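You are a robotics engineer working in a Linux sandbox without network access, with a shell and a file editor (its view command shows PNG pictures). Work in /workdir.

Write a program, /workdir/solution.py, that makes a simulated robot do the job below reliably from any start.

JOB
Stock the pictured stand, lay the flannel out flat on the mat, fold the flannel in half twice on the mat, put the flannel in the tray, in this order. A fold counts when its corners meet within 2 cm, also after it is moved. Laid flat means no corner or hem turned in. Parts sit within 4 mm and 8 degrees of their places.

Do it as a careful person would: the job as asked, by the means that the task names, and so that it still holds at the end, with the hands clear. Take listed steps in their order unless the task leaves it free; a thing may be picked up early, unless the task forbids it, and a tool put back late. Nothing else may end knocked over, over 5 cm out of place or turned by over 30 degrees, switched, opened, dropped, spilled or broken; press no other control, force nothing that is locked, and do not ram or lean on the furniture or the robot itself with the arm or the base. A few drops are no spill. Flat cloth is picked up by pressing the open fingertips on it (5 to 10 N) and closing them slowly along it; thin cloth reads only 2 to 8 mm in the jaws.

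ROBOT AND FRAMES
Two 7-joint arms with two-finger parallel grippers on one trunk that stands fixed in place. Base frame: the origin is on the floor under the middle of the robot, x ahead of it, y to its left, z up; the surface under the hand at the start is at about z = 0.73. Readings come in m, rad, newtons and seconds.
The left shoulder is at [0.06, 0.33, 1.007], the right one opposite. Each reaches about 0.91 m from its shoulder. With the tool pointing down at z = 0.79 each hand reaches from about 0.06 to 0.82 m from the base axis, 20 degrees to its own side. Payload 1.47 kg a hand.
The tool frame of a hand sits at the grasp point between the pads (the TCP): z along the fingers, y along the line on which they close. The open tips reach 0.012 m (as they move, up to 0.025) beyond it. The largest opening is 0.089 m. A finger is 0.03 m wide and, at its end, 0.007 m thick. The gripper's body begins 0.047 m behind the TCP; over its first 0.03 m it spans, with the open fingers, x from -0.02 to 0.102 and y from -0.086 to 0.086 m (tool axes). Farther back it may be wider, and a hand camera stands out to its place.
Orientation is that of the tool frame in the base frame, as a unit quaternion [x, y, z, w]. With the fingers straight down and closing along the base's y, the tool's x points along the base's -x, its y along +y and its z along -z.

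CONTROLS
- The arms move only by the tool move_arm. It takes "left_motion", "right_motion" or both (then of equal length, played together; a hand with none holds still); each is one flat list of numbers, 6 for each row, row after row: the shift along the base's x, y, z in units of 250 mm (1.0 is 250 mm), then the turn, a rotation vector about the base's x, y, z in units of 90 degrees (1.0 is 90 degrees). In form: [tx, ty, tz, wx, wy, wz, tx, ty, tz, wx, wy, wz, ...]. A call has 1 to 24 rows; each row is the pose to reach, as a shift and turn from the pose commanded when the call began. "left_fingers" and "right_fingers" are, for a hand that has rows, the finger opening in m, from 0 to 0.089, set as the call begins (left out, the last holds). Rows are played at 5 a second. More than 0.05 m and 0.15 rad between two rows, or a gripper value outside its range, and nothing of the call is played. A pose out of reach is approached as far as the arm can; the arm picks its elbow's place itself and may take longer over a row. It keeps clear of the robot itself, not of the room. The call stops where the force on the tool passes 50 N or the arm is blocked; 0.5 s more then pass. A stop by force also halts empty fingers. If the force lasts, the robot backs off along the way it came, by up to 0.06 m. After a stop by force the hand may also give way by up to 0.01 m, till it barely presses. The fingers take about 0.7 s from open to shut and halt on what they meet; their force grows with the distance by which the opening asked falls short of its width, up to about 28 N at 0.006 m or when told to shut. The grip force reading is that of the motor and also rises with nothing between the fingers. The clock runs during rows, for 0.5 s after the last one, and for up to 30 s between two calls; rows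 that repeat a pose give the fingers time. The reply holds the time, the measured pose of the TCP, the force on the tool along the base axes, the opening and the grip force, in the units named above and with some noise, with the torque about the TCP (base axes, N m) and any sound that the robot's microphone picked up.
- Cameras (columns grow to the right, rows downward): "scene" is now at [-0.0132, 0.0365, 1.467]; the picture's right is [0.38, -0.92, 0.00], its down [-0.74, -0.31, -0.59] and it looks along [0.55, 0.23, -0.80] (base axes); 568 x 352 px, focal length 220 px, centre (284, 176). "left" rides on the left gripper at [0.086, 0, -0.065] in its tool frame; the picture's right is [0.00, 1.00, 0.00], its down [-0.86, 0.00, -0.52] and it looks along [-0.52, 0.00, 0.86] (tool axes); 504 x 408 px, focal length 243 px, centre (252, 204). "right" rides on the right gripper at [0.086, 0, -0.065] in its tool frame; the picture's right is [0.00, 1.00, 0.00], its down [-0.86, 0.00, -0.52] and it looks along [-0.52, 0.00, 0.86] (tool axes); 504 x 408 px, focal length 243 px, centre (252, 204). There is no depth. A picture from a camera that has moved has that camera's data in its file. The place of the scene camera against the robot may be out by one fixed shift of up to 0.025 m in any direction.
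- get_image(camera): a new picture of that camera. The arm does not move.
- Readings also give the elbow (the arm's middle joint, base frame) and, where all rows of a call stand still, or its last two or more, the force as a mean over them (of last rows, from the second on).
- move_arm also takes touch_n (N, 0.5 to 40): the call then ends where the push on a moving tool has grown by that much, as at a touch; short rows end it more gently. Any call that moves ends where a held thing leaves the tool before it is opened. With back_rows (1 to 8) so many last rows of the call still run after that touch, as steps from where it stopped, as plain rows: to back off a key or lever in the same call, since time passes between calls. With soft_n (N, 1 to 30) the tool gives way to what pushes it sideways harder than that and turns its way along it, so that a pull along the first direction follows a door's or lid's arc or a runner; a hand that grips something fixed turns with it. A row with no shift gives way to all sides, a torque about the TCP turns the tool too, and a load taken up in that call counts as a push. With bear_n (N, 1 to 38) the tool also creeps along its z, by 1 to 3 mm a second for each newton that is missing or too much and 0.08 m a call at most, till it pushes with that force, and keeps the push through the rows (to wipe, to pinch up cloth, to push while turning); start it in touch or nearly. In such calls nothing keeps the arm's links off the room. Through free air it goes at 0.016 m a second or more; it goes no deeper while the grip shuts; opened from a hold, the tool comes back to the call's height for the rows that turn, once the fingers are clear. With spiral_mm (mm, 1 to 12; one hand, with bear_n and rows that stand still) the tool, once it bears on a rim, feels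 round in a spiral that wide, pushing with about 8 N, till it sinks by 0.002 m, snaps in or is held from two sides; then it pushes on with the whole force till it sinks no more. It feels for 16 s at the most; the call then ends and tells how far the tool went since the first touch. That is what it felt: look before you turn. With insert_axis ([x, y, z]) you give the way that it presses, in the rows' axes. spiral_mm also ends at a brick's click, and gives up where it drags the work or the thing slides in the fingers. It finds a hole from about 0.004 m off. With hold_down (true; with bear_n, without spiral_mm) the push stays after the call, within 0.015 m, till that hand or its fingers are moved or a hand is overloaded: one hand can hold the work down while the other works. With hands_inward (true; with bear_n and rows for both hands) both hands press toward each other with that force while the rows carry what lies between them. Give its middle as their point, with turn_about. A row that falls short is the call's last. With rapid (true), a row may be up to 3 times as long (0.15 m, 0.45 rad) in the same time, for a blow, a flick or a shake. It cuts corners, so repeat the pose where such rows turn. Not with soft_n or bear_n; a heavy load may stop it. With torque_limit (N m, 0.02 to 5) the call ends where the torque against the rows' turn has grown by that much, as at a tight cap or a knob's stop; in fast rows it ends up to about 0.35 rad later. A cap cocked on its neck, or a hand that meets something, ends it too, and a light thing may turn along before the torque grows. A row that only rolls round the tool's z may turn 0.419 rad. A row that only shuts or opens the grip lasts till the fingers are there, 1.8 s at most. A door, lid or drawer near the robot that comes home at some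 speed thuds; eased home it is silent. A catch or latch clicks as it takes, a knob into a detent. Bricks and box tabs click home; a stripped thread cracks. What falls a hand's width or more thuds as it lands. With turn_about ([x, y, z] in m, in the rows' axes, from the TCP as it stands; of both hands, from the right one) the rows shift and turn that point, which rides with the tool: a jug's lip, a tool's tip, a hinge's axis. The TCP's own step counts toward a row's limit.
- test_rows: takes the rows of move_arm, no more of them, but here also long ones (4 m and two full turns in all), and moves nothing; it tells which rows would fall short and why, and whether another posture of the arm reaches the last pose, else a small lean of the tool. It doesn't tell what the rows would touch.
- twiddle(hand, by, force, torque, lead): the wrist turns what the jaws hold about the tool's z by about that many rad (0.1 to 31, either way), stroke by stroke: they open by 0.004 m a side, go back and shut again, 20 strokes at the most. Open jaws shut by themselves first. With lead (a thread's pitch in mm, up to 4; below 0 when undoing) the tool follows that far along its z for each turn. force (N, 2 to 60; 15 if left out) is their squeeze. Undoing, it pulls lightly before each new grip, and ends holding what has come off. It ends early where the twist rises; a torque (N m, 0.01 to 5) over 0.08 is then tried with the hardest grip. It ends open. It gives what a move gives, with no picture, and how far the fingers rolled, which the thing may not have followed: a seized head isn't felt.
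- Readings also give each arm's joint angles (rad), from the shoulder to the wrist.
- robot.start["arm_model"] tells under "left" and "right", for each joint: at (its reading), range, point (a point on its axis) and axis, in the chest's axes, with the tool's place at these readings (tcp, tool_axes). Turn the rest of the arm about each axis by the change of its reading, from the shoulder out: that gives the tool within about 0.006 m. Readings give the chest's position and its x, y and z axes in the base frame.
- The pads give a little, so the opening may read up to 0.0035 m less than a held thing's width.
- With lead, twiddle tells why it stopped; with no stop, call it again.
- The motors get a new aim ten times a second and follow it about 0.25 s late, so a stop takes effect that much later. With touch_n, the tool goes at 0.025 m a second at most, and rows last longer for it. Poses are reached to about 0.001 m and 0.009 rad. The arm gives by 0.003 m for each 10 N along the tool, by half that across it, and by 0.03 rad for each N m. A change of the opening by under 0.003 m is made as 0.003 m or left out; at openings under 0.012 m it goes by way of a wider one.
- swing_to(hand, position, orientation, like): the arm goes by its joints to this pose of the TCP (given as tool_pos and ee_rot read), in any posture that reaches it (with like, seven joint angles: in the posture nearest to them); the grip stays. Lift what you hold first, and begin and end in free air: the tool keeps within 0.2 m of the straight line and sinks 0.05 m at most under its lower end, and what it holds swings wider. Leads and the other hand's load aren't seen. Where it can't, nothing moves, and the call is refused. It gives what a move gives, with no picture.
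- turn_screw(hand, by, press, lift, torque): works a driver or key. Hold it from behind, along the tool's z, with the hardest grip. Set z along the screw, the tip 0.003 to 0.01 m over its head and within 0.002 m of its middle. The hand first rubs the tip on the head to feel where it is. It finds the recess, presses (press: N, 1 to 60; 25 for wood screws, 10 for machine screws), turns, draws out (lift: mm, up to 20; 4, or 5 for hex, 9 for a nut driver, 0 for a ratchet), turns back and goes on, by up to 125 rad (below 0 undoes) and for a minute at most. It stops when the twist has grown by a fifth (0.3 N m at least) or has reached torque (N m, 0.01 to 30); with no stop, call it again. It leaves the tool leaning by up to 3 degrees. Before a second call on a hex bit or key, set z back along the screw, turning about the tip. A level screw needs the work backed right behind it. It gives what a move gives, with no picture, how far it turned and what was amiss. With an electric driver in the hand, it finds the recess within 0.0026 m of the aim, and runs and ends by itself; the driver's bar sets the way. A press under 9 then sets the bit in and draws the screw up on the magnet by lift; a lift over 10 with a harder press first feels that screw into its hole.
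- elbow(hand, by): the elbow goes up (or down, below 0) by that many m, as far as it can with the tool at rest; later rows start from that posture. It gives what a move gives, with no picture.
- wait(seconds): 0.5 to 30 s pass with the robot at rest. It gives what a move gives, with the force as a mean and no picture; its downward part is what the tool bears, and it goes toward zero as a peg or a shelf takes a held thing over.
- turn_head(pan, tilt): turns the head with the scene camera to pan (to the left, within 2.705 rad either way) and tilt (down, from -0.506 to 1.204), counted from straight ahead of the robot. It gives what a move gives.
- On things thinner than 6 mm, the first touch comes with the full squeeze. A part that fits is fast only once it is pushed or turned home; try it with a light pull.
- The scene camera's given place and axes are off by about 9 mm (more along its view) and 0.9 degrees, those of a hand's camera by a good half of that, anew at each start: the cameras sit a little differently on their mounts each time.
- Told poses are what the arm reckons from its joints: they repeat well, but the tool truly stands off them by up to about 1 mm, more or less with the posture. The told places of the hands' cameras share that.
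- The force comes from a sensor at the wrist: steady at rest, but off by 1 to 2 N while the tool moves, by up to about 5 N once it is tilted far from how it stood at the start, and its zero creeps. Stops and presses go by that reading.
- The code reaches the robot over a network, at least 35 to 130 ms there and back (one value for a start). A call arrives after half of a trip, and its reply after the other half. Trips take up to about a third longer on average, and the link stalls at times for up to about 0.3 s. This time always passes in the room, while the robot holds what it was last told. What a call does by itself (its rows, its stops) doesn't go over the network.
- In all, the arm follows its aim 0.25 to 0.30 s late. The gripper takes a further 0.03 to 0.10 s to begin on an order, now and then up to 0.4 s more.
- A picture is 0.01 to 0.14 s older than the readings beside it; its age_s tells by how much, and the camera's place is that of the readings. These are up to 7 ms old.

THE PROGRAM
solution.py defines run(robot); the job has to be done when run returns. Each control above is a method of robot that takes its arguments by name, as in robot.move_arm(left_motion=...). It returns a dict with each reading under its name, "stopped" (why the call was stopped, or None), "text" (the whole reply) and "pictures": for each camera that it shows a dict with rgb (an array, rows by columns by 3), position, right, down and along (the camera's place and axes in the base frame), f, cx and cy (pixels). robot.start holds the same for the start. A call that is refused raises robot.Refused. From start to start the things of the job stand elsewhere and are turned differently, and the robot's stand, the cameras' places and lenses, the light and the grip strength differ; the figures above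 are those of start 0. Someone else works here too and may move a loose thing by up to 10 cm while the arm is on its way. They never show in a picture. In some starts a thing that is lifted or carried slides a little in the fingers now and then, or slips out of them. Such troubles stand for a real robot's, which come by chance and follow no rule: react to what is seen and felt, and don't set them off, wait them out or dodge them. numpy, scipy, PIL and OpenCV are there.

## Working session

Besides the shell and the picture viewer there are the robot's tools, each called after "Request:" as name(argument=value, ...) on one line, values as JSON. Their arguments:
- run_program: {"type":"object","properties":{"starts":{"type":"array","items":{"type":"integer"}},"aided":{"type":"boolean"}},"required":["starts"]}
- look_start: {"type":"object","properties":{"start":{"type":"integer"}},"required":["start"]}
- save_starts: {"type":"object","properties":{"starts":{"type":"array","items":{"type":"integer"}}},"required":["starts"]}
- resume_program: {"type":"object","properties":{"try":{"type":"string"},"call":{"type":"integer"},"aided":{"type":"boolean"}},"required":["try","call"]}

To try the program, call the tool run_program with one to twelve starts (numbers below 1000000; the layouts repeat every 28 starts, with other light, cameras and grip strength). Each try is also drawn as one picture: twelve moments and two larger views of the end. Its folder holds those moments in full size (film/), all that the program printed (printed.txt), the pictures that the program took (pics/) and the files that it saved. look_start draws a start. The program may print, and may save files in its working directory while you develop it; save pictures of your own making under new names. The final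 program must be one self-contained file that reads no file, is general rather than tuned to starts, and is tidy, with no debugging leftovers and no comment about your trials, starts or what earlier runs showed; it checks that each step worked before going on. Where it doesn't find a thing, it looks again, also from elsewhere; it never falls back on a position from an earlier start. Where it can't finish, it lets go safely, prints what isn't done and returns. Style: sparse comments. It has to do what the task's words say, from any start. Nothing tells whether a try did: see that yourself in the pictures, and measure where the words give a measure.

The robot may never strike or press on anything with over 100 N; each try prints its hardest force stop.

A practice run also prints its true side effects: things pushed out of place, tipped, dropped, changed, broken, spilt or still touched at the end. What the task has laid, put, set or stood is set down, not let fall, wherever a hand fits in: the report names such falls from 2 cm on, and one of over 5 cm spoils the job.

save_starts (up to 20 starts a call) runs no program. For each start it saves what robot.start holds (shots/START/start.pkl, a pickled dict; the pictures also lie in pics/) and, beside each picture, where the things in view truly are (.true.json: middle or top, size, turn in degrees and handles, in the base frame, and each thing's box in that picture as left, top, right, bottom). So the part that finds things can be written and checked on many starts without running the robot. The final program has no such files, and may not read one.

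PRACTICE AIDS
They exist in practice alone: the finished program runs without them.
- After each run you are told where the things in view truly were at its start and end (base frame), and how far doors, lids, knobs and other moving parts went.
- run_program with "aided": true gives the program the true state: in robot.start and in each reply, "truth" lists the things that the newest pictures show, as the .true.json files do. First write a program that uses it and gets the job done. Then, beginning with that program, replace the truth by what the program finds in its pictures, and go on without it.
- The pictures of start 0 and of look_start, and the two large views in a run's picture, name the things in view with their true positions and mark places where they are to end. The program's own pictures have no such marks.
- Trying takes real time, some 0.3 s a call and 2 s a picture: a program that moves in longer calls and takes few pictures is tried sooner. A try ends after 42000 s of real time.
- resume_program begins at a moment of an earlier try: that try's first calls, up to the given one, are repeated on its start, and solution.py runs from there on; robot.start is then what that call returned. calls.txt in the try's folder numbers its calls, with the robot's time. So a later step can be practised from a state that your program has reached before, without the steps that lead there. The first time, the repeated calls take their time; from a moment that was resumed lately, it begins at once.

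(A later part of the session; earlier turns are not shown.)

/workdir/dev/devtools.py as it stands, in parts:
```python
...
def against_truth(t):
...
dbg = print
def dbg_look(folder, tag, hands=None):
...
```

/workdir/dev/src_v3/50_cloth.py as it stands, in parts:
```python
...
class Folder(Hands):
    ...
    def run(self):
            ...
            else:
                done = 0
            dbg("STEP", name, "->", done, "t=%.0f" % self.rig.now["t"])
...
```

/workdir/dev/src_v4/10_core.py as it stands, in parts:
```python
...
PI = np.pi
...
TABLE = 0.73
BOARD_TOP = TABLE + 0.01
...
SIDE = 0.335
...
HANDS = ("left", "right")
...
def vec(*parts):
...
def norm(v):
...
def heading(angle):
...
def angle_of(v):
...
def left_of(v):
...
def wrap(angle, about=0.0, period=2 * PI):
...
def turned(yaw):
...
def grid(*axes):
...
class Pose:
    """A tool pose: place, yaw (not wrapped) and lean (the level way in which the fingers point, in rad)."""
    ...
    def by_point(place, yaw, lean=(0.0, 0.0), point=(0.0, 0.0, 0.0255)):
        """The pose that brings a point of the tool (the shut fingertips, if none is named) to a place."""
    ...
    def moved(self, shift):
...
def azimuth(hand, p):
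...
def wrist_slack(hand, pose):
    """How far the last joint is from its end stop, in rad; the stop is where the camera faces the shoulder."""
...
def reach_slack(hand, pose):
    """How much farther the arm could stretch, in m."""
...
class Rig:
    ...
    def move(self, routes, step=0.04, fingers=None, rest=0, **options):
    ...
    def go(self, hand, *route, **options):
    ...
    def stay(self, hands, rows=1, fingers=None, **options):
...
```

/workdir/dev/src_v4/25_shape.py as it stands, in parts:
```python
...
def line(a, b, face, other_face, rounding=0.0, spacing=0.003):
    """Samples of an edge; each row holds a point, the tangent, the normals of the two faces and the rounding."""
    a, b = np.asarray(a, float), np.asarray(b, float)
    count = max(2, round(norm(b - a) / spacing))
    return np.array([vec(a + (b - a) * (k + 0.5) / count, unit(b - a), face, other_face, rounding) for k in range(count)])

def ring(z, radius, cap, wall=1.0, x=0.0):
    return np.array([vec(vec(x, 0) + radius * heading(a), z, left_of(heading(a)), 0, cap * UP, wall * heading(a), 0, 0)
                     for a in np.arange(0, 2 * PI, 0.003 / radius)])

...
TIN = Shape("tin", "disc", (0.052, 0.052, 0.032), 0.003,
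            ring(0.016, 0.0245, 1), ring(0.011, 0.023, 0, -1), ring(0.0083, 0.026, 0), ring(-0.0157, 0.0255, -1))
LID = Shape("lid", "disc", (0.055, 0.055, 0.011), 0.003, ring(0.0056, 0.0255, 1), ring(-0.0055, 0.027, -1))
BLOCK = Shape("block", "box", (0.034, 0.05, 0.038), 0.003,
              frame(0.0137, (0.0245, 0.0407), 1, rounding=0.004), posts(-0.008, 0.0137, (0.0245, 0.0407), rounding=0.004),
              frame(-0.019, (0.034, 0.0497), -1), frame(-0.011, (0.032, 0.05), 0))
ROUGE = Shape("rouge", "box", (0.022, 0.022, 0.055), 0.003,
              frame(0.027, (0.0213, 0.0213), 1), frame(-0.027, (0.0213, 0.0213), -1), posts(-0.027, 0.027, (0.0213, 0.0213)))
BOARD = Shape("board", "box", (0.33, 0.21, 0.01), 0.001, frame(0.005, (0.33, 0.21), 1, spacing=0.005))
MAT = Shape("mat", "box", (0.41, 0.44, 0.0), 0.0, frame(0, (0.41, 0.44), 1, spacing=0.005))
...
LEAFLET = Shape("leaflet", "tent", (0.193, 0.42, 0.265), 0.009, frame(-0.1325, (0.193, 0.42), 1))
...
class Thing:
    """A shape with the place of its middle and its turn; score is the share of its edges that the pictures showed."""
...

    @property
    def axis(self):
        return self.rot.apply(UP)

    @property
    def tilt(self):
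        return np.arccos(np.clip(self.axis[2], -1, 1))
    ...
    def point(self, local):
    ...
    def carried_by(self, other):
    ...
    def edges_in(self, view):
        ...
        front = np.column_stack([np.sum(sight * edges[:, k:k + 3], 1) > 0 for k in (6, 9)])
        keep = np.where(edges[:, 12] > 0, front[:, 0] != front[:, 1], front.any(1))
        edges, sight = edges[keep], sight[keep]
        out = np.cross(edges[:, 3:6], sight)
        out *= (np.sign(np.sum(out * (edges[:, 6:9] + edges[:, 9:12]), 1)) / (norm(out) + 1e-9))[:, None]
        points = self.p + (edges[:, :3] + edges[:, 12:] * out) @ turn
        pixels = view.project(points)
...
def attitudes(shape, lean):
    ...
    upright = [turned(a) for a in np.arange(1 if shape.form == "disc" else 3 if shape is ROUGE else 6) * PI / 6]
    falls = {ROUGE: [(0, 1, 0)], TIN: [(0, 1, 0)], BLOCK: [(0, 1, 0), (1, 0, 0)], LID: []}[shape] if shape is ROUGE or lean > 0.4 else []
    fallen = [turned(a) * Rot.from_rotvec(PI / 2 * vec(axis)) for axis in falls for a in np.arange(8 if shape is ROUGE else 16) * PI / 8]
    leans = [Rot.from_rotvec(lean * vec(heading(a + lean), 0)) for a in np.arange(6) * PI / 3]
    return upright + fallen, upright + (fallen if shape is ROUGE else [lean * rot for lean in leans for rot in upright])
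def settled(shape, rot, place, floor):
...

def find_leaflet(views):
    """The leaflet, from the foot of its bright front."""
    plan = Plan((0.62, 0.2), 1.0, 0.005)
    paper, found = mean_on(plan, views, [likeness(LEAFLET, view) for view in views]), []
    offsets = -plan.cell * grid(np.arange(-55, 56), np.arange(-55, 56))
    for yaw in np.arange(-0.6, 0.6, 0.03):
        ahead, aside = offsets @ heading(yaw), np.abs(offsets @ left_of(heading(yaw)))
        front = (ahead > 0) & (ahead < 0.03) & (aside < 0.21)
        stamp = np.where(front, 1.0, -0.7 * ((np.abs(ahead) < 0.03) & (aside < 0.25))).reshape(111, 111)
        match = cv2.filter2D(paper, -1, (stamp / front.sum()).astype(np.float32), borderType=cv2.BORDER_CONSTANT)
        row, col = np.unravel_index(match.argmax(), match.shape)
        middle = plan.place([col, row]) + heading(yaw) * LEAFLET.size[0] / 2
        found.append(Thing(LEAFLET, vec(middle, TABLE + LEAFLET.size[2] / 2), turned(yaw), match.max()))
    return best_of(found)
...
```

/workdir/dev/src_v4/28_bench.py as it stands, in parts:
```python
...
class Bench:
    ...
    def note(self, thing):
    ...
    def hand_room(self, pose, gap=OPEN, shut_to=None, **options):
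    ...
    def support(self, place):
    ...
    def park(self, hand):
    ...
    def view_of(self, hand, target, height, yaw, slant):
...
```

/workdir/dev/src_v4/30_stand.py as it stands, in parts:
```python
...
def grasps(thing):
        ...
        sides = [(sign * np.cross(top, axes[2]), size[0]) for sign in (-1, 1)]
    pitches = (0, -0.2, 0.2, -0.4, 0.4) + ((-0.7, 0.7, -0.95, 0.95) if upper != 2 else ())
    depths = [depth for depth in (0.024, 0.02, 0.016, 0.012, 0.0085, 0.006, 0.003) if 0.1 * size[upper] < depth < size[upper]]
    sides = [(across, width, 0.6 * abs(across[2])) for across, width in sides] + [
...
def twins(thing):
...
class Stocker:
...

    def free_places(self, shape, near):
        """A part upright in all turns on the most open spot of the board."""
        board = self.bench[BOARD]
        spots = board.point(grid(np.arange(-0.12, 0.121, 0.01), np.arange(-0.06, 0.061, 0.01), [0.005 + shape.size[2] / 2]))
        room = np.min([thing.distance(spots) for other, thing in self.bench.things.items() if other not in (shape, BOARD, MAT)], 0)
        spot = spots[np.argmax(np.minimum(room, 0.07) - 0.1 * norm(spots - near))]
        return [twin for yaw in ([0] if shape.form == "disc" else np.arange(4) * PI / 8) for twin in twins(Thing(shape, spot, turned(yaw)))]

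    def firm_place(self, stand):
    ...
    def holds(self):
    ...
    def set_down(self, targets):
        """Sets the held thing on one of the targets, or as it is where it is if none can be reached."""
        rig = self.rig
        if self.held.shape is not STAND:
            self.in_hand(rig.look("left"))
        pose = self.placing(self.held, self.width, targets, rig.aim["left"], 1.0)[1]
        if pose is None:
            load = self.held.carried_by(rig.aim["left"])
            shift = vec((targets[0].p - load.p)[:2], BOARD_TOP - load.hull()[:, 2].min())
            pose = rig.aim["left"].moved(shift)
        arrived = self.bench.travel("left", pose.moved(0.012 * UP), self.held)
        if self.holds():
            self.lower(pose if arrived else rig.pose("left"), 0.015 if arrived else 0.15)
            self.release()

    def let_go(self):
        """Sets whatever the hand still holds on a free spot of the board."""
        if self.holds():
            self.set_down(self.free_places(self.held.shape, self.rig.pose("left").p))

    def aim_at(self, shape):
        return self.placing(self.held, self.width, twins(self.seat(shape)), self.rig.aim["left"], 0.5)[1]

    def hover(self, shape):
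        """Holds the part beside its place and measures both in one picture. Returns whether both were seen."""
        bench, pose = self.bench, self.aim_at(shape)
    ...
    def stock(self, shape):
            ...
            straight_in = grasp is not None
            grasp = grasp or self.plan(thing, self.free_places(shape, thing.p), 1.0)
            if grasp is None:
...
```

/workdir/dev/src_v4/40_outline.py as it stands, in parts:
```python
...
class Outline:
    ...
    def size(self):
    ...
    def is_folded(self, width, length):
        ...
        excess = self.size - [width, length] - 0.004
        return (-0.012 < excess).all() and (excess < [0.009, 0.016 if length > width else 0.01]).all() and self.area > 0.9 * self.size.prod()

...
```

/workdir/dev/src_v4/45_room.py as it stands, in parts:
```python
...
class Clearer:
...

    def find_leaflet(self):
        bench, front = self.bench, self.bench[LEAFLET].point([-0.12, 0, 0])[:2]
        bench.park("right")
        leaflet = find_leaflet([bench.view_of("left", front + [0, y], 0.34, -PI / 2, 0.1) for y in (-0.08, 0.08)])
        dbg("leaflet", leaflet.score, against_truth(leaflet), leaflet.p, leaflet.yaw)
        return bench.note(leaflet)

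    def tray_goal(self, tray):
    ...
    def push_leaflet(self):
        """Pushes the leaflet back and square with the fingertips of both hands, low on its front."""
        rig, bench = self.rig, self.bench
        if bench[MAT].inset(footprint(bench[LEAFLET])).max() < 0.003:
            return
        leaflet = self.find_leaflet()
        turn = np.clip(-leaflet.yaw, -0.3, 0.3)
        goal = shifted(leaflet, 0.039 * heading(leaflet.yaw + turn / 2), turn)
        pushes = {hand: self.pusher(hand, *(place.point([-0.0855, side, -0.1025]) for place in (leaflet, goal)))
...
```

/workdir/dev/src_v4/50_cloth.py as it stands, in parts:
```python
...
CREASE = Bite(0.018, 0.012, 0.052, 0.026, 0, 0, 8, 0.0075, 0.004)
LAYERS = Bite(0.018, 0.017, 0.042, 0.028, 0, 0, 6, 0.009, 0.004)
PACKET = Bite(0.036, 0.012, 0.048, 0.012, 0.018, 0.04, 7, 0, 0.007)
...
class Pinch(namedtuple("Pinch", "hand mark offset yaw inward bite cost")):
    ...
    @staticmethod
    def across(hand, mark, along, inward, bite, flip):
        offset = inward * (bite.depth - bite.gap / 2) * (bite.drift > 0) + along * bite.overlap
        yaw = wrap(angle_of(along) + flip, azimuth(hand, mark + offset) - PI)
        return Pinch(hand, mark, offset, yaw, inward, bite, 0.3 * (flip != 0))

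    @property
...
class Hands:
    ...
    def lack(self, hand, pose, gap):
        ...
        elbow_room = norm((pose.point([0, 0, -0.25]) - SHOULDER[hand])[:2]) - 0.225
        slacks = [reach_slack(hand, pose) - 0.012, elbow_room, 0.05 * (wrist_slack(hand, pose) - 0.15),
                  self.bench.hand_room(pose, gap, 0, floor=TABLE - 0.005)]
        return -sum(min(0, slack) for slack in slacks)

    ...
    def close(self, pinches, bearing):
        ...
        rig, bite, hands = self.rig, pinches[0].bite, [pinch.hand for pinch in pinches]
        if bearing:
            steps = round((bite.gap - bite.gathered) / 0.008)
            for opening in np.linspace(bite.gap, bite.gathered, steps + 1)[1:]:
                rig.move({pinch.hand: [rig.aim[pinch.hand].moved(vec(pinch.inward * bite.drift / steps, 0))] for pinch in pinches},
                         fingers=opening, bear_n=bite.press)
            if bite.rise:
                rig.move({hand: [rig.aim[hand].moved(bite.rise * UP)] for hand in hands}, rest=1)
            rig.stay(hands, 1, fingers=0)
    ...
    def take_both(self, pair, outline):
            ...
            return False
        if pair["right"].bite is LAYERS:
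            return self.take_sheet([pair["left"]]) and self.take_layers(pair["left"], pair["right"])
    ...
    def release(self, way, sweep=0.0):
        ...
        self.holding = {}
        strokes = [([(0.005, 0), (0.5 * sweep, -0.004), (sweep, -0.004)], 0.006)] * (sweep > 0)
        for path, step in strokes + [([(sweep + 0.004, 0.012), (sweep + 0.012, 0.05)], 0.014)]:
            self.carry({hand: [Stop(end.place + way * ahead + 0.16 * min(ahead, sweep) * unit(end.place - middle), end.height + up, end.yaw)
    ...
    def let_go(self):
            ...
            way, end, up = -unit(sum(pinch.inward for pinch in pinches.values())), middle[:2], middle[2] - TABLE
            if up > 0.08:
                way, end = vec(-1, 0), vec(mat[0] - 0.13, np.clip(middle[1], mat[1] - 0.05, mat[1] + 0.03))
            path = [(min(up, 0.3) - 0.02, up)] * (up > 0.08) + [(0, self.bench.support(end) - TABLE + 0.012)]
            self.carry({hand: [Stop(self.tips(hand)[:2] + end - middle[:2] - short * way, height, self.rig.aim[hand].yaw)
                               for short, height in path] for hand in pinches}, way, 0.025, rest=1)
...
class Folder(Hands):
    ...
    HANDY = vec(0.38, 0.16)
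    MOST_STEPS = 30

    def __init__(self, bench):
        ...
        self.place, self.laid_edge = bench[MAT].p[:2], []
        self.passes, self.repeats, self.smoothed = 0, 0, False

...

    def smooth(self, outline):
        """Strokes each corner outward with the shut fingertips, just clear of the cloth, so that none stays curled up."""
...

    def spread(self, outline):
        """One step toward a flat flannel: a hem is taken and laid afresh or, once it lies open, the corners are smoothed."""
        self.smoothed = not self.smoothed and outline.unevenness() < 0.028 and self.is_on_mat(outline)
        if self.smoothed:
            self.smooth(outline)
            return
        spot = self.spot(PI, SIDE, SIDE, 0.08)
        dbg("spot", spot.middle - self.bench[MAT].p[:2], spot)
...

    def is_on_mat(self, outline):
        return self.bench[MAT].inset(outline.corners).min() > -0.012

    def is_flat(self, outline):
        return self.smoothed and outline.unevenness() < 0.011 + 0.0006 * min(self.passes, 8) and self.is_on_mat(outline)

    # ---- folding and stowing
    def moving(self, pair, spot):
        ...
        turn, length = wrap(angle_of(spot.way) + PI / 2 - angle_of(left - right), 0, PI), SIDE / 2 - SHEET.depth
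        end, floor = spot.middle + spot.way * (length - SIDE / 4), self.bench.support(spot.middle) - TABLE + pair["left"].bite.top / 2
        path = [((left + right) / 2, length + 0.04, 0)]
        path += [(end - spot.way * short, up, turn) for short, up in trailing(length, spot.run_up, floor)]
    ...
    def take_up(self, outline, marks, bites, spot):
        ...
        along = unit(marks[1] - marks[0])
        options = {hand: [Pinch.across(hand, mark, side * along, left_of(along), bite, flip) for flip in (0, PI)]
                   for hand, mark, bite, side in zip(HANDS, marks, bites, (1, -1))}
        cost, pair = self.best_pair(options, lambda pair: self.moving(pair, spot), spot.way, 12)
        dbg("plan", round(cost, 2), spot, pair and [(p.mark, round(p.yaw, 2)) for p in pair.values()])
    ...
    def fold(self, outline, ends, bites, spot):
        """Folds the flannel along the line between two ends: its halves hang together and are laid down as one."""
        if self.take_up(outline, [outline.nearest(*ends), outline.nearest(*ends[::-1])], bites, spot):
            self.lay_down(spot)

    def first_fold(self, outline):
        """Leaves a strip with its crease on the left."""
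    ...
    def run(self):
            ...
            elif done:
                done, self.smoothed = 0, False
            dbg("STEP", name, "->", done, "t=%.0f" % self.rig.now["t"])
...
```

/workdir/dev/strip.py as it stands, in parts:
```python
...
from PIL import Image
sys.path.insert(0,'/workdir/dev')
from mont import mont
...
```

```bash
cd /workdir; cat dev/sub.py; cat > /tmp/e1.py <<'EOF'
import sys; sys.path.insert(0,'/workdir/dev')
from sub import sub
import re
F='/workdir/src/50_cloth.py'
s=open(F).read()
# remove smoothing
a=s.index('    def smooth(self, outline):'); b=s.index('    def spread(self, outline):')
s=s[:a]+s[b:]
open(F,'w').write(s)
sub(F,'''        """One step toward a flat flannel: a hem is taken and laid afresh or, once it lies open, the corners are smoothed."""
        self.smoothed = not self.smoothed and outline.unevenness() < 0.028 and self.is_on_mat(outline)
        if self.smoothed:
            self.smooth(outline)
            return
''','''        """One step toward a flat flannel: a hem is taken and laid afresh or, if none can be, a tip is drawn out."""
''')
sub(F,'''    def is_on_mat(self, outline):
        return self.bench[MAT].inset(outline.corners).min() > -0.012

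    def is_flat(self, outline):
        return self.smoothed and outline.unevenness() < 0.011 + 0.0006 * min(self.passes, 8) and self.is_on_mat(outline)
''','''    def is_flat(self, outline):
        return outline.unevenness() < 0.009 + 0.0007 * min(self.passes, 10) and self.bench[MAT].inset(outline.corners).min() > -0.012
''')
sub(F,'self.passes, self.repeats, self.smoothed = 0, 0, False','self.passes, self.repeats = 0, 0')
sub(F,'done, self.smoothed = 0, False','done = 0')
# crash
sub(F,'''            if up > 0.08:
                way, end = vec(-1, 0), vec(mat[0] - 0.13, np.clip(middle[1], mat[1] - 0.05, mat[1] + 0.03))
            path = [(min(up, 0.3) - 0.02, up)] * (up > 0.08) + [(0, self.bench.support(end) - TABLE + 0.012)]
''','''            path = []
            if up > 0.08:
                way, end = vec(-1, 0), vec(mat[0] - 0.13, np.clip(middle[1], mat[1] - 0.05, mat[1] + 0.03))
                path.append((min(up, 0.3) - 0.02, up))
            path.append((0, self.bench.support(end) - TABLE + 0.012))
''')
sub(F,'''        strokes = [([(0.005, 0), (0.5 * sweep, -0.004), (sweep, -0.004)], 0.006)] * (sweep > 0)
''','''        strokes = [([(0.005, 0), (0.5 * sweep, -0.004), (sweep, -0.004)], 0.006)] if sweep else []
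''')
# room and wrist
sub(F,'''        slacks = [reach_slack(hand, pose) - 0.012, elbow_room, 0.05 * (wrist_slack(hand, pose) - 0.15),
                  self.bench.hand_room(pose, gap, 0, floor=TABLE - 0.005)]
''','''        slacks = [reach_slack(hand, pose) - 0.012, elbow_room, 0.08 * (wrist_slack(hand, pose) - 0.28),
                  3 * self.bench.hand_room(pose, gap, 0, floor=TABLE - 0.005)]
''')
sub(F,'''        if bearing:
            steps = round((bite.gap - bite.gathered) / 0.008)
            for opening in np.linspace(bite.gap, bite.gathered, steps + 1)[1:]:
                rig.move({pinch.hand: [rig.aim[pinch.hand].moved(vec(pinch.inward * bite.drift / steps, 0))] for pinch in pinches},
                         fingers=opening, bear_n=bite.press)
            if bite.rise:
''','''        steps = max(1, round((bite.gap - bite.gathered) / 0.008))
        for opening in np.linspace(bite.gap, bite.gathered, steps + 1)[1:]:
            if bearing:
                rig.move({pinch.hand: [rig.aim[pinch.hand].moved(vec(pinch.inward * bite.drift / steps, 0))] for pinch in pinches},
                         fingers=opening, bear_n=bite.press)
                bearing = not rig.now["stopped"]
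        if bearing:
            if bite.rise:
''')
# two layers
sub(F,'''        rig = self.rig
        for height, gap in ((0.032, hems.bite.gap), (0.05, 0.034), (0.04, 0.04)):
            rig.go(crease.hand, Pose.by_point(vec(crease.held, TABLE + height), crease.yaw), step=0.008, rest=2)
            pinch = hems.with_bite(gap=gap)
            if self.holding.pop(hems.hand, None):
                rig.stay(hems.hand, 4, fingers=gap)
            if self.close([pinch], self.press([pinch])) and 0.0034 < rig.gap(hems.hand) < 0.007:
                return self.holds()
        return False
''','''        rig = self.rig
        lowest = 0.036 if rig.gap(crease.hand) > 0.003 else 0.044
        for higher, gap in ((0, hems.bite.gap), (0.01, 0.036), (0.02, 0.034)):
            rig.move({crease.hand: [Pose.by_point(vec(crease.held, TABLE + lowest + higher), crease.yaw)]}, step=0.008, rest=2)
            rig.stay(hems.hand, 1, fingers=gap)
            pinch = hems.with_bite(gap=gap)
            if self.close([pinch], self.press([pinch])) and 0.0041 < rig.gap(hems.hand) < 0.0075:
                return self.holds()
            self.undo(pinch)
        return False

    def undo(self, pinch):
        """Lets go of a ridge and spreads it again under the opening fingers."""
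        rig, hand, bite = self.rig, pinch.hand, pinch.bite
        self.holding.pop(hand, None)
        rig.go(hand, pinch.pose(TABLE + bite.top + 0.006), step=0.008, rest=1)
        rig.stay(hand, 2, fingers=bite.gathered)
        if self.press([pinch]):
            for opening in np.linspace(bite.gathered, bite.gap + 0.006, 3)[1:]:
                rig.stay(hand, 1, fingers=opening, bear_n=bite.press)
        rig.go(hand, pinch.pose(TABLE + 0.035), step=0.008, rest=1)
        dbg_look(self, "undone", [hand])
''')
sub(F,'LAYERS = Bite(0.018, 0.017, 0.042, 0.028, 0, 0, 6, 0.009, 0.004)','LAYERS = Bite(0.018, 0.017, 0.04, 0.028, 0, 0, 6, 0.009, 0.004)')
sub(F,'''        if pair["right"].bite is LAYERS:''','''        if pair["right"].bite.rise:''')
# overlaps
sub(F,'''        options = {hand: [Pinch.across(hand, mark, side * along, left_of(along), bite, flip) for flip in (0, PI)]
                   for hand, mark, bite, side in zip(HANDS, marks, bites, (1, -1))}
''','''        options = {hand: [Pinch.across(hand, mark, side * along, left_of(along), bite, flip, inset)
                          for flip, inset in grid((0, PI), (0, 0.017, 0.034, 0.05) if bite is SHEET else [0])]
                   for hand, mark, bite, side in zip(HANDS, marks, bites, (1, -1))}
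''')
sub(F,'''    def across(hand, mark, along, inward, bite, flip):
        offset = inward * (bite.depth - bite.gap / 2) * (bite.drift > 0) + along * bite.overlap
        yaw = wrap(angle_of(along) + flip, azimuth(hand, mark + offset) - PI)
        return Pinch(hand, mark, offset, yaw, inward, bite, 0.3 * (flip != 0))
''','''    def across(hand, mark, along, inward, bite, flip, inset=0.0):
        offset = inward * (bite.depth - bite.gap / 2) * (bite.drift > 0) + along * (bite.overlap + inset)
        yaw = wrap(angle_of(along) + flip, azimuth(hand, mark + offset) - PI)
        return Pinch(hand, mark, offset, yaw, inward, bite, 1.0 * (flip != 0) + 20 * inset)
''')
sub(F,'''        end, floor = spot.middle + spot.way * (length - SIDE / 4), self.bench.support(spot.middle) - TABLE + pair["left"].bite.top / 2
''','''        aside = left_of(spot.way) * (sum(pinch.offset for pinch in pair.values()) @ turned(-turn).apply(vec(left_of(spot.way), 0))[:2]) / 2
        end = spot.middle + spot.way * (length - SIDE / 4) + aside
        floor = self.bench.support(spot.middle) - TABLE + pair["left"].bite.top / 2
''')
sub(F,'''        """Folds the flannel along the line between two ends: its halves hang together and are laid down as one."""
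        if self.take_up(outline, [outline.nearest(*ends), outline.nearest(*ends[::-1])], bites, spot):
''','''        """Folds the flannel along the line between two ends: its halves hang together and are laid down as one.
        The half that lands below takes the outer way round the bend, so it is left a little longer."""
        marks = np.array([outline.nearest(*ends), outline.nearest(*ends[::-1])]) - 0.002 * spot.way
        if self.take_up(outline, marks, bites, spot):
''')
sub(F,'MOST_STEPS = 30','MOST_STEPS = 24')
F='/workdir/src/40_outline.py'
sub(F,'0.016 if length > width else 0.01]','0.016 if length > width else 0.008]')
# leaflet
F='/workdir/src/25_shape.py'
sub(F,'''def find_leaflet(views):
    """The leaflet, from the foot of its bright front."""
''','''def find_leaflet(views, near=None):
    """The leaflet, from the foot of its bright front; near is where it is expected, if anywhere."""
''')
sub(F,'''    for yaw in np.arange(-0.6, 0.6, 0.03):
''','''    possible = norm(plan.places - near.point([-LEAFLET.size[0] / 2, 0, 0])[:2]) < 0.035 if near else 1
    for yaw in np.arange(-0.6, 0.6, 0.03):
''')
sub(F,'''        match = cv2.filter2D(paper, -1, (stamp / front.sum()).astype(np.float32), borderType=cv2.BORDER_CONSTANT)
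''','''        match = possible * cv2.filter2D(paper, -1, (stamp / front.sum()).astype(np.float32), borderType=cv2.BORDER_CONSTANT)
''')
sub(F,'''heading(yaw) * LEAFLET.size[0] / 2
''','''heading(yaw) * (LEAFLET.size[0] / 2 - 0.003)
''')
F='/workdir/src/45_room.py'
sub(F,'''    def find_leaflet(self):
        bench, front = self.bench, self.bench[LEAFLET].point([-0.12, 0, 0])[:2]
        bench.park("right")
        leaflet = find_leaflet([bench.view_of("left", front + [0, y], 0.34, -PI / 2, 0.1) for y in (-0.08, 0.08)])
        dbg("leaflet", leaflet.score, against_truth(leaflet), leaflet.p, leaflet.yaw)
        return bench.note(leaflet)
''','''    def check_leaflet(self, goal):
        bench, front = self.bench, goal.point([-0.12, 0, 0])[:2]
        bench.park("right")
        leaflet = find_leaflet([bench.view_of("left", front + [0, y], 0.34, -PI / 2, 0.1) for y in (-0.08, 0.08)], goal)
        dbg("leaflet", leaflet.score, against_truth(leaflet), leaflet.p, leaflet.yaw, "goal", goal.p, goal.yaw)
        if leaflet.score > 0.35:
            bench.note(leaflet)
''')
sub(F,'''        rig, bench = self.rig, self.bench
        if bench[MAT].inset(footprint(bench[LEAFLET])).max() < 0.003:
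            return
        leaflet = self.find_leaflet()
''','''        rig, bench, leaflet = self.rig, self.bench, self.bench[LEAFLET]
        if bench[MAT].inset(footprint(leaflet)).max() < 0.003:
            return
''')
sub(F,'''            self.find_leaflet()
''','''            self.check_leaflet(goal)
''')
sub(F,'0.039 * heading(leaflet.yaw + turn / 2)','0.034 * heading(leaflet.yaw + turn / 2)')
# upside down
F='/workdir/src/25_shape.py'
sub(F,'''    falls = {ROUGE: [(0, 1, 0)], TIN: [(0, 1, 0)], BLOCK: [(0, 1, 0), (1, 0, 0)], LID: []}[shape] if shape is ROUGE or lean > 0.4 else []
    fallen = [turned(a) * Rot.from_rotvec(PI / 2 * vec(axis)) for axis in falls for a in np.arange(8 if shape is ROUGE else 16) * PI / 8]
''','''    falls = {ROUGE: [(0, 1)], TIN: [(0, 1), (0, 2)], BLOCK: [(0, 1), (1, 0), (0, 2)], LID: []}[shape] if shape is ROUGE or lean > 0.4 else []
    fallen = [turned(a) * Rot.from_rotvec(PI / 2 * vec(axis, 0)) for axis in falls for a in np.arange(8 if shape is ROUGE else 16) * PI / 8]
''')
sub(F,'''        keep = np.where(edges[:, 12] > 0, front[:, 0] != front[:, 1], front.any(1))
''','''        keep = np.select([edges[:, 12] > 0, edges[:, 13] > 0], [front[:, 0] != front[:, 1], front.all(1)], front.any(1))
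''')
sub(F,'edges[:, :3] + edges[:, 12:] * out','edges[:, :3] + edges[:, 12:13] * out')
sub(F,'''    """Samples of an edge; each row holds a point, the tangent, the normals of the two faces and the rounding."""''','''    """Samples of an edge; each row holds a point, the tangent, the normals of the two faces, the rounding and whether it is sunken."""''')
sub(F,'face, other_face, rounding) for k in range(count)])','face, other_face, rounding, 0) for k in range(count)])')
sub(F,'wall * heading(a), 0, 0)\n','wall * heading(a), 0, 0, wall < 0)\n')
sub(F,'ring(0.011, 0.023, 0, -1)','ring(0.011, 0.023, 1, -1)')
F='/workdir/src/30_stand.py'
sub(F,'''    pitches = (0, -0.2, 0.2, -0.4, 0.4) + ((-0.7, 0.7, -0.95, 0.95) if upper != 2 else ())
''','''    gentle, steep = (0, -0.2, 0.2, -0.4, 0.4), (-0.7, 0.7, -0.95, 0.95)
    pitches = steep if thing.inverted else gentle if upper == 2 else gentle + steep
''')
sub(F,'''    def free_places(self, shape, near):
        """A part upright in all turns on the most open spot of the board."""
        board = self.bench[BOARD]
''','''    def free_places(self, part):
        """A part in all turns on the most open spot of the board: upright or, if it is upside down, on its side."""
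        board, shape = self.bench[BOARD], part.shape
''')
sub(F,'''        spot = spots[np.argmax(np.minimum(room, 0.07) - 0.1 * norm(spots - near))]
        return [twin for yaw in ([0] if shape.form == "disc" else np.arange(4) * PI / 8) for twin in twins(Thing(shape, spot, turned(yaw)))]
''','''        spot = spots[np.argmax(np.minimum(room, 0.07) - 0.1 * norm(spots - part.p))]
        rots = [turned(yaw) for yaw in np.arange(1 if shape.form == "disc" else 4) * PI / 8]
        if part.inverted:
            rots = [turned(yaw) * Rot.from_rotvec(PI / 2 * axis) for yaw in np.arange(12) * PI / 6 for axis in np.eye(3)[shape is TIN:2]]
        return [twin for rot in rots for twin in twins(settled(shape, rot, spot, BOARD_TOP))]
''')
sub(F,'self.free_places(self.held.shape, self.rig.pose("left").p)','self.free_places(self.held.carried_by(self.rig.pose("left")))')
sub(F,'self.free_places(shape, thing.p)','self.free_places(thing)')
F='/workdir/src/25_shape.py'
sub(F,'''    @property
    def level(self):''','''    @property
    def inverted(self):
        return self.shape in (TIN, BLOCK) and self.axis[2] < -0.7

    @property
    def level(self):''')
EOF
python3 /tmp/e1.py; grep -n "MOST_STEPS" src/*.py
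```

```text
def sub(f,a,b):
    f='/workdir/'+f; s=open(f).read(); assert s.count(a)==1,(f,a,s.count(a)); open(f,'w').write(s.replace(a,b))
src/50_cloth.py:267:    MOST_STEPS = 30
src/50_cloth.py:515:        for _ in range(self.MOST_STEPS):Traceback (most recent call last):
  File "/tmp/e1.py", line 10, in <module>
    sub(F,'''        """One step toward a flat flannel: a hem is taken and laid afresh or, once it lies open, the corners are smoothed."""
    ~~~^^^^^^^^^^^^^^^^^^^^^^^^^^^^^^^^^^^^^^^^^^^^^^^^^^^^^^^^^^^^^^^^^^^^^^^^^^^^^^^^^^^^^^^^^^^^^^^^^^^^^^^^^^^^^^^^^^^^^^^^^^^^^^^^^^^
            self.smoothed = not self.smoothed and outline.unevenness() < 0.028 and self.is_on_mat(outline)
            ^^^^^^^^^^^^^^^^^^^^^^^^^^^^^^^^^^^^^^^^^^^^^^^^^^^^^^^^^^^^^^^^^^^^^^^^^^^^^^^^^^^^^^^^^^^^^^
    ...<3 lines>...
    ''','''        """One step toward a flat flannel: a hem is taken and laid afresh or, if none can be, a tip is drawn out."""
    ^^^^^^^^^^^^^^^^^^^^^^^^^^^^^^^^^^^^^^^^^^^^^^^^^^^^^^^^^^^^^^^^^^^^^^^^^^^^^^^^^^^^^^^^^^^^^^^^^^^^^^^^^^^^^^^^^^^^^^^^^^^
    ''')
    ^^^^
  File "/workdir/dev/sub.py", line 2, in sub
    f='/workdir/'+f; s=open(f).read(); assert s.count(a)==1,(f,a,s.count(a)); open(f,'w').write(s.replace(a,b))
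                       ~~~~^^^
FileNotFoundError: [Errno 2] No such file or directory: '/workdir//workdir/src/50_cloth.py'
```

```bash
cd /workdir; cp dev/src_v4/50_cloth.py src/50_cloth.py; cat > dev/sub.py <<'EOF'
import os
def sub(f,a,b):
    f=os.path.join('/workdir',f); s=open(f).read(); assert s.count(a)==1,(f,a,s.count(a)); open(f,'w').write(s.replace(a,b))
EOF
diff -rq src dev/src_v4; python3 /tmp/e1.py; grep -n "MOST_STEPS" src/*.py
sed -i '/f.smooth(o)/d' dev/t_plan.py; python3 dev/t_plan.py 2>&1 | cut -c1-200
```

```text
src/50_cloth.py:284:    MOST_STEPS = 24
src/50_cloth.py:530:        for _ in range(self.MOST_STEPS):
 0 | [0.5  0.23] -0.00 in 0.033 r0.08 | lay 0.57 | f1 0.00 [0.5 0.2] r0.11 | f2 0.01 [0.42 0.16] r0.11 | st 0.01 [ 0.45 -0.13] r0.08 0.3 1s
 1 | [0.45 0.21] -0.00 in 0.033 r0.08 | lay 0.29 | f1 0.00 [0.45 0.21] r0.11 | f2 0.00 [0.39 0.16] r0.11 | st 0.00 [ 0.41 -0.12] r0.08 0.3 1s
 2 | [0.45 0.21] -0.00 in 0.037 r0.08 | lay 0.32 | f1 0.00 [0.45 0.18] r0.11 | f2 0.00 [0.39 0.16] r0.11 | st 0.00 [ 0.44 -0.14] r0.08 0.3 1s
 3 | [0.42 0.2 ] -0.00 in 0.005 r0.04 | lay 0.09 | f1 0.68 [0.42 0.17] r0.11 | f2 0.00 [0.39 0.16] r0.11 | st 0.00 [ 0.37 -0.15] r0.08 0.3 1s
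 4 | [0.5  0.26] -0.00 in 0.033 r0.08 | lay 0.70 | f1 0.00 [0.5  0.23] r0.11 | f2 0.04 [0.42 0.18] r0.11 | st 0.01 [ 0.5  -0.08] r0.08 0.3 1s
 5 | [0.44 0.2 ] -0.00 in 0.028 r0.08 | lay 0.20 | f1 0.00 [0.45 0.17] r0.11 | f2 0.00 [0.39 0.16] r0.11 | st 0.04 [ 0.4  -0.18] r0.08 0.4 1s
 6 | [0.45 0.2 ] -0.00 in 0.037 r0.08 | lay 0.32 | f1 0.00 [0.45 0.17] r0.11 | f2 0.00 [0.39 0.16] r0.11 | st 0.00 [ 0.42 -0.15] r0.08 0.4 1s
 7 | [0.45 0.3 ] -0.00 in 0.037 r0.08 | lay 0.56 | f1 0.30 [0.45 0.27] r0.11 | f2 0.04 [0.39 0.22] r0.11 | st 0.00 [ 0.4  -0.06] r0.08 0.3 1s
 8 | [0.45 0.26] -0.00 in 0.033 r0.08 | lay 0.43 | f1 0.00 [0.45 0.23] r0.11 | f2 0.01 [0.39 0.2 ] r0.11 | st 0.01 [ 0.46 -0.1 ] r0.08 0.3 1s
 9 | [0.43 0.19] -0.00 in 0.019 r0.07 | lay 0.16 | f1 0.19 [0.44 0.16] r0.11 | f2 0.00 [0.39 0.16] r0.11 | st 0.00 [ 0.41 -0.16] r0.08 0.3 1s
10 | [0.5 0.3] -0.00 in 0.037 r0.08 | lay 1.06 | f1 0.30 [0.5  0.27] r0.11 | f2 0.09 [0.42 0.22] r0.11 | st 0.00 [ 0.47 -0.05] r0.08 0.4 1s
11 | [0.43 0.31] -0.00 in 0.014 r0.06 | lay 0.49 | f1 0.50 [0.44 0.3 ] r0.11 | f2 0.07 [0.39 0.25] r0.11 | st 0.00 [ 0.47 -0.02] r0.08 0.3 1s
12 | [0.44 0.22] -0.00 in 0.028 r0.08 | lay 0.29 | f1 0.00 [0.45 0.21] r0.11 | f2 0.00 [0.39 0.16] r0.11 | st 0.00 [ 0.44 -0.11] r0.08 0.4 1s
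13 | [0.43 0.18] -0.00 in 0.014 r0.06 | lay 0.12 | f1 0.34 [0.43 0.16] r0.11 | f2 0.00 [0.39 0.16] r0.11 | st 0.00 [ 0.4  -0.18] r0.08 0.3 1s
14 | [0.42 0.29] -0.00 in 0.009 r0.08 | lay 0.38 | f1 0.42 [0.44 0.28] r0.11 | f2 0.07 [0.39 0.23] r0.11 | st 0.00 [ 0.38 -0.04] r0.08 0.4 1s
15 | [0.45 0.18] -0.00 in 0.037 r0.08 | lay 0.20 | f1 0.00 [0.45 0.16] r0.11 | f2 0.00 [0.39 0.16] r0.11 | st 0.00 [ 0.37 -0.18] r0.08 0.3 1s
16 | [0.43 0.21] -0.00 in 0.014 r0.07 | lay 0.19 | f1 0.00 [0.43 0.2 ] r0.11 | f2 0.00 [0.39 0.16] r0.11 | st 0.00 [ 0.4  -0.13] r0.08 0.4 1s
17 | [0.45 0.2 ] -0.00 in 0.033 r0.08 | lay 0.26 | f1 0.00 [0.45 0.17] r0.11 | f2 0.00 [0.39 0.16] r0.11 | st 0.00 [ 0.41 -0.15] r0.08 0.4 1s
18 | [0.44 0.22] -0.00 in 0.023 r0.08 | lay 0.29 | f1 0.00 [0.45 0.22] r0.11 | f2 0.01 [0.39 0.17] r0.11 | st 0.01 [ 0.47 -0.1 ] r0.08 0.5 2s
19 | [0.43 0.33] -0.00 in 0.014 r0.08 | lay 0.65 | f1 0.53 [0.45 0.3 ] r0.07 | f2 0.16 [0.39 0.28] r0.11 | st 0.00 [0.41 0.02] r0.08 0.5 2s
20 | [0.45 0.21] -0.00 in 0.033 r0.08 | lay 0.29 | f1 0.00 [0.45 0.18] r0.11 | f2 0.00 [0.39 0.16] r0.11 | st 0.00 [ 0.43 -0.14] r0.08 0.6 2s
21 | [0.43 0.23] -0.00 in 0.014 r0.08 | lay 0.29 | f1 0.00 [0.45 0.23] r0.11 | f2 0.01 [0.39 0.18] r0.11 | st 0.00 [ 0.37 -0.09] r0.08 0.6 2s
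22 | [0.42 0.14] -0.00 in 0.009 r0.08 | lay 0.10 | f1 0.00 [0.44 0.16] r0.11 | f2 0.00 [0.39 0.16] r0.11 | st 0.00 [ 0.42 -0.17] r0.08 0.6 2s
23 | [0.44 0.23] -0.00 in 0.019 r0.08 | lay 0.29 | f1 0.00 [0.45 0.22] r0.11 | f2 0.01 [0.39 0.17] r0.11 | st 0.00 [ 0.4  -0.12] r0.08 0.6 2s
24 | [0.43 0.22] -0.00 in 0.019 r0.07 | lay 0.26 | f1 0.00 [0.44 0.21] r0.11 | f2 0.00 [0.39 0.16] r0.11 | st 0.00 [ 0.42 -0.12] r0.08 0.6 2s
25 | [0.43 0.22] -0.00 in 0.019 r0.08 | lay 0.26 | f1 0.00 [0.45 0.22] r0.11 | f2 0.01 [0.39 0.17] r0.11 | st 0.00 [ 0.42 -0.1 ] r0.08 0.6 2s
26 | [0.45 0.2 ] -0.00 in 0.037 r0.08 | lay 0.29 | f1 0.00 [0.45 0.17] r0.11 | f2 0.00 [0.39 0.16] r0.11 | st 0.07 [ 0.4  -0.18] r0.08 0.5 2s
27 | [0.42 0.24] -0.00 in 0.009 r0.05 | lay 0.19 | f1 0.42 [0.43 0.24] r0.11 | f2 0.01 [0.39 0.2 ] r0.11 | st 0.00 [ 0.38 -0.08] r0.08 0.6 2s
```

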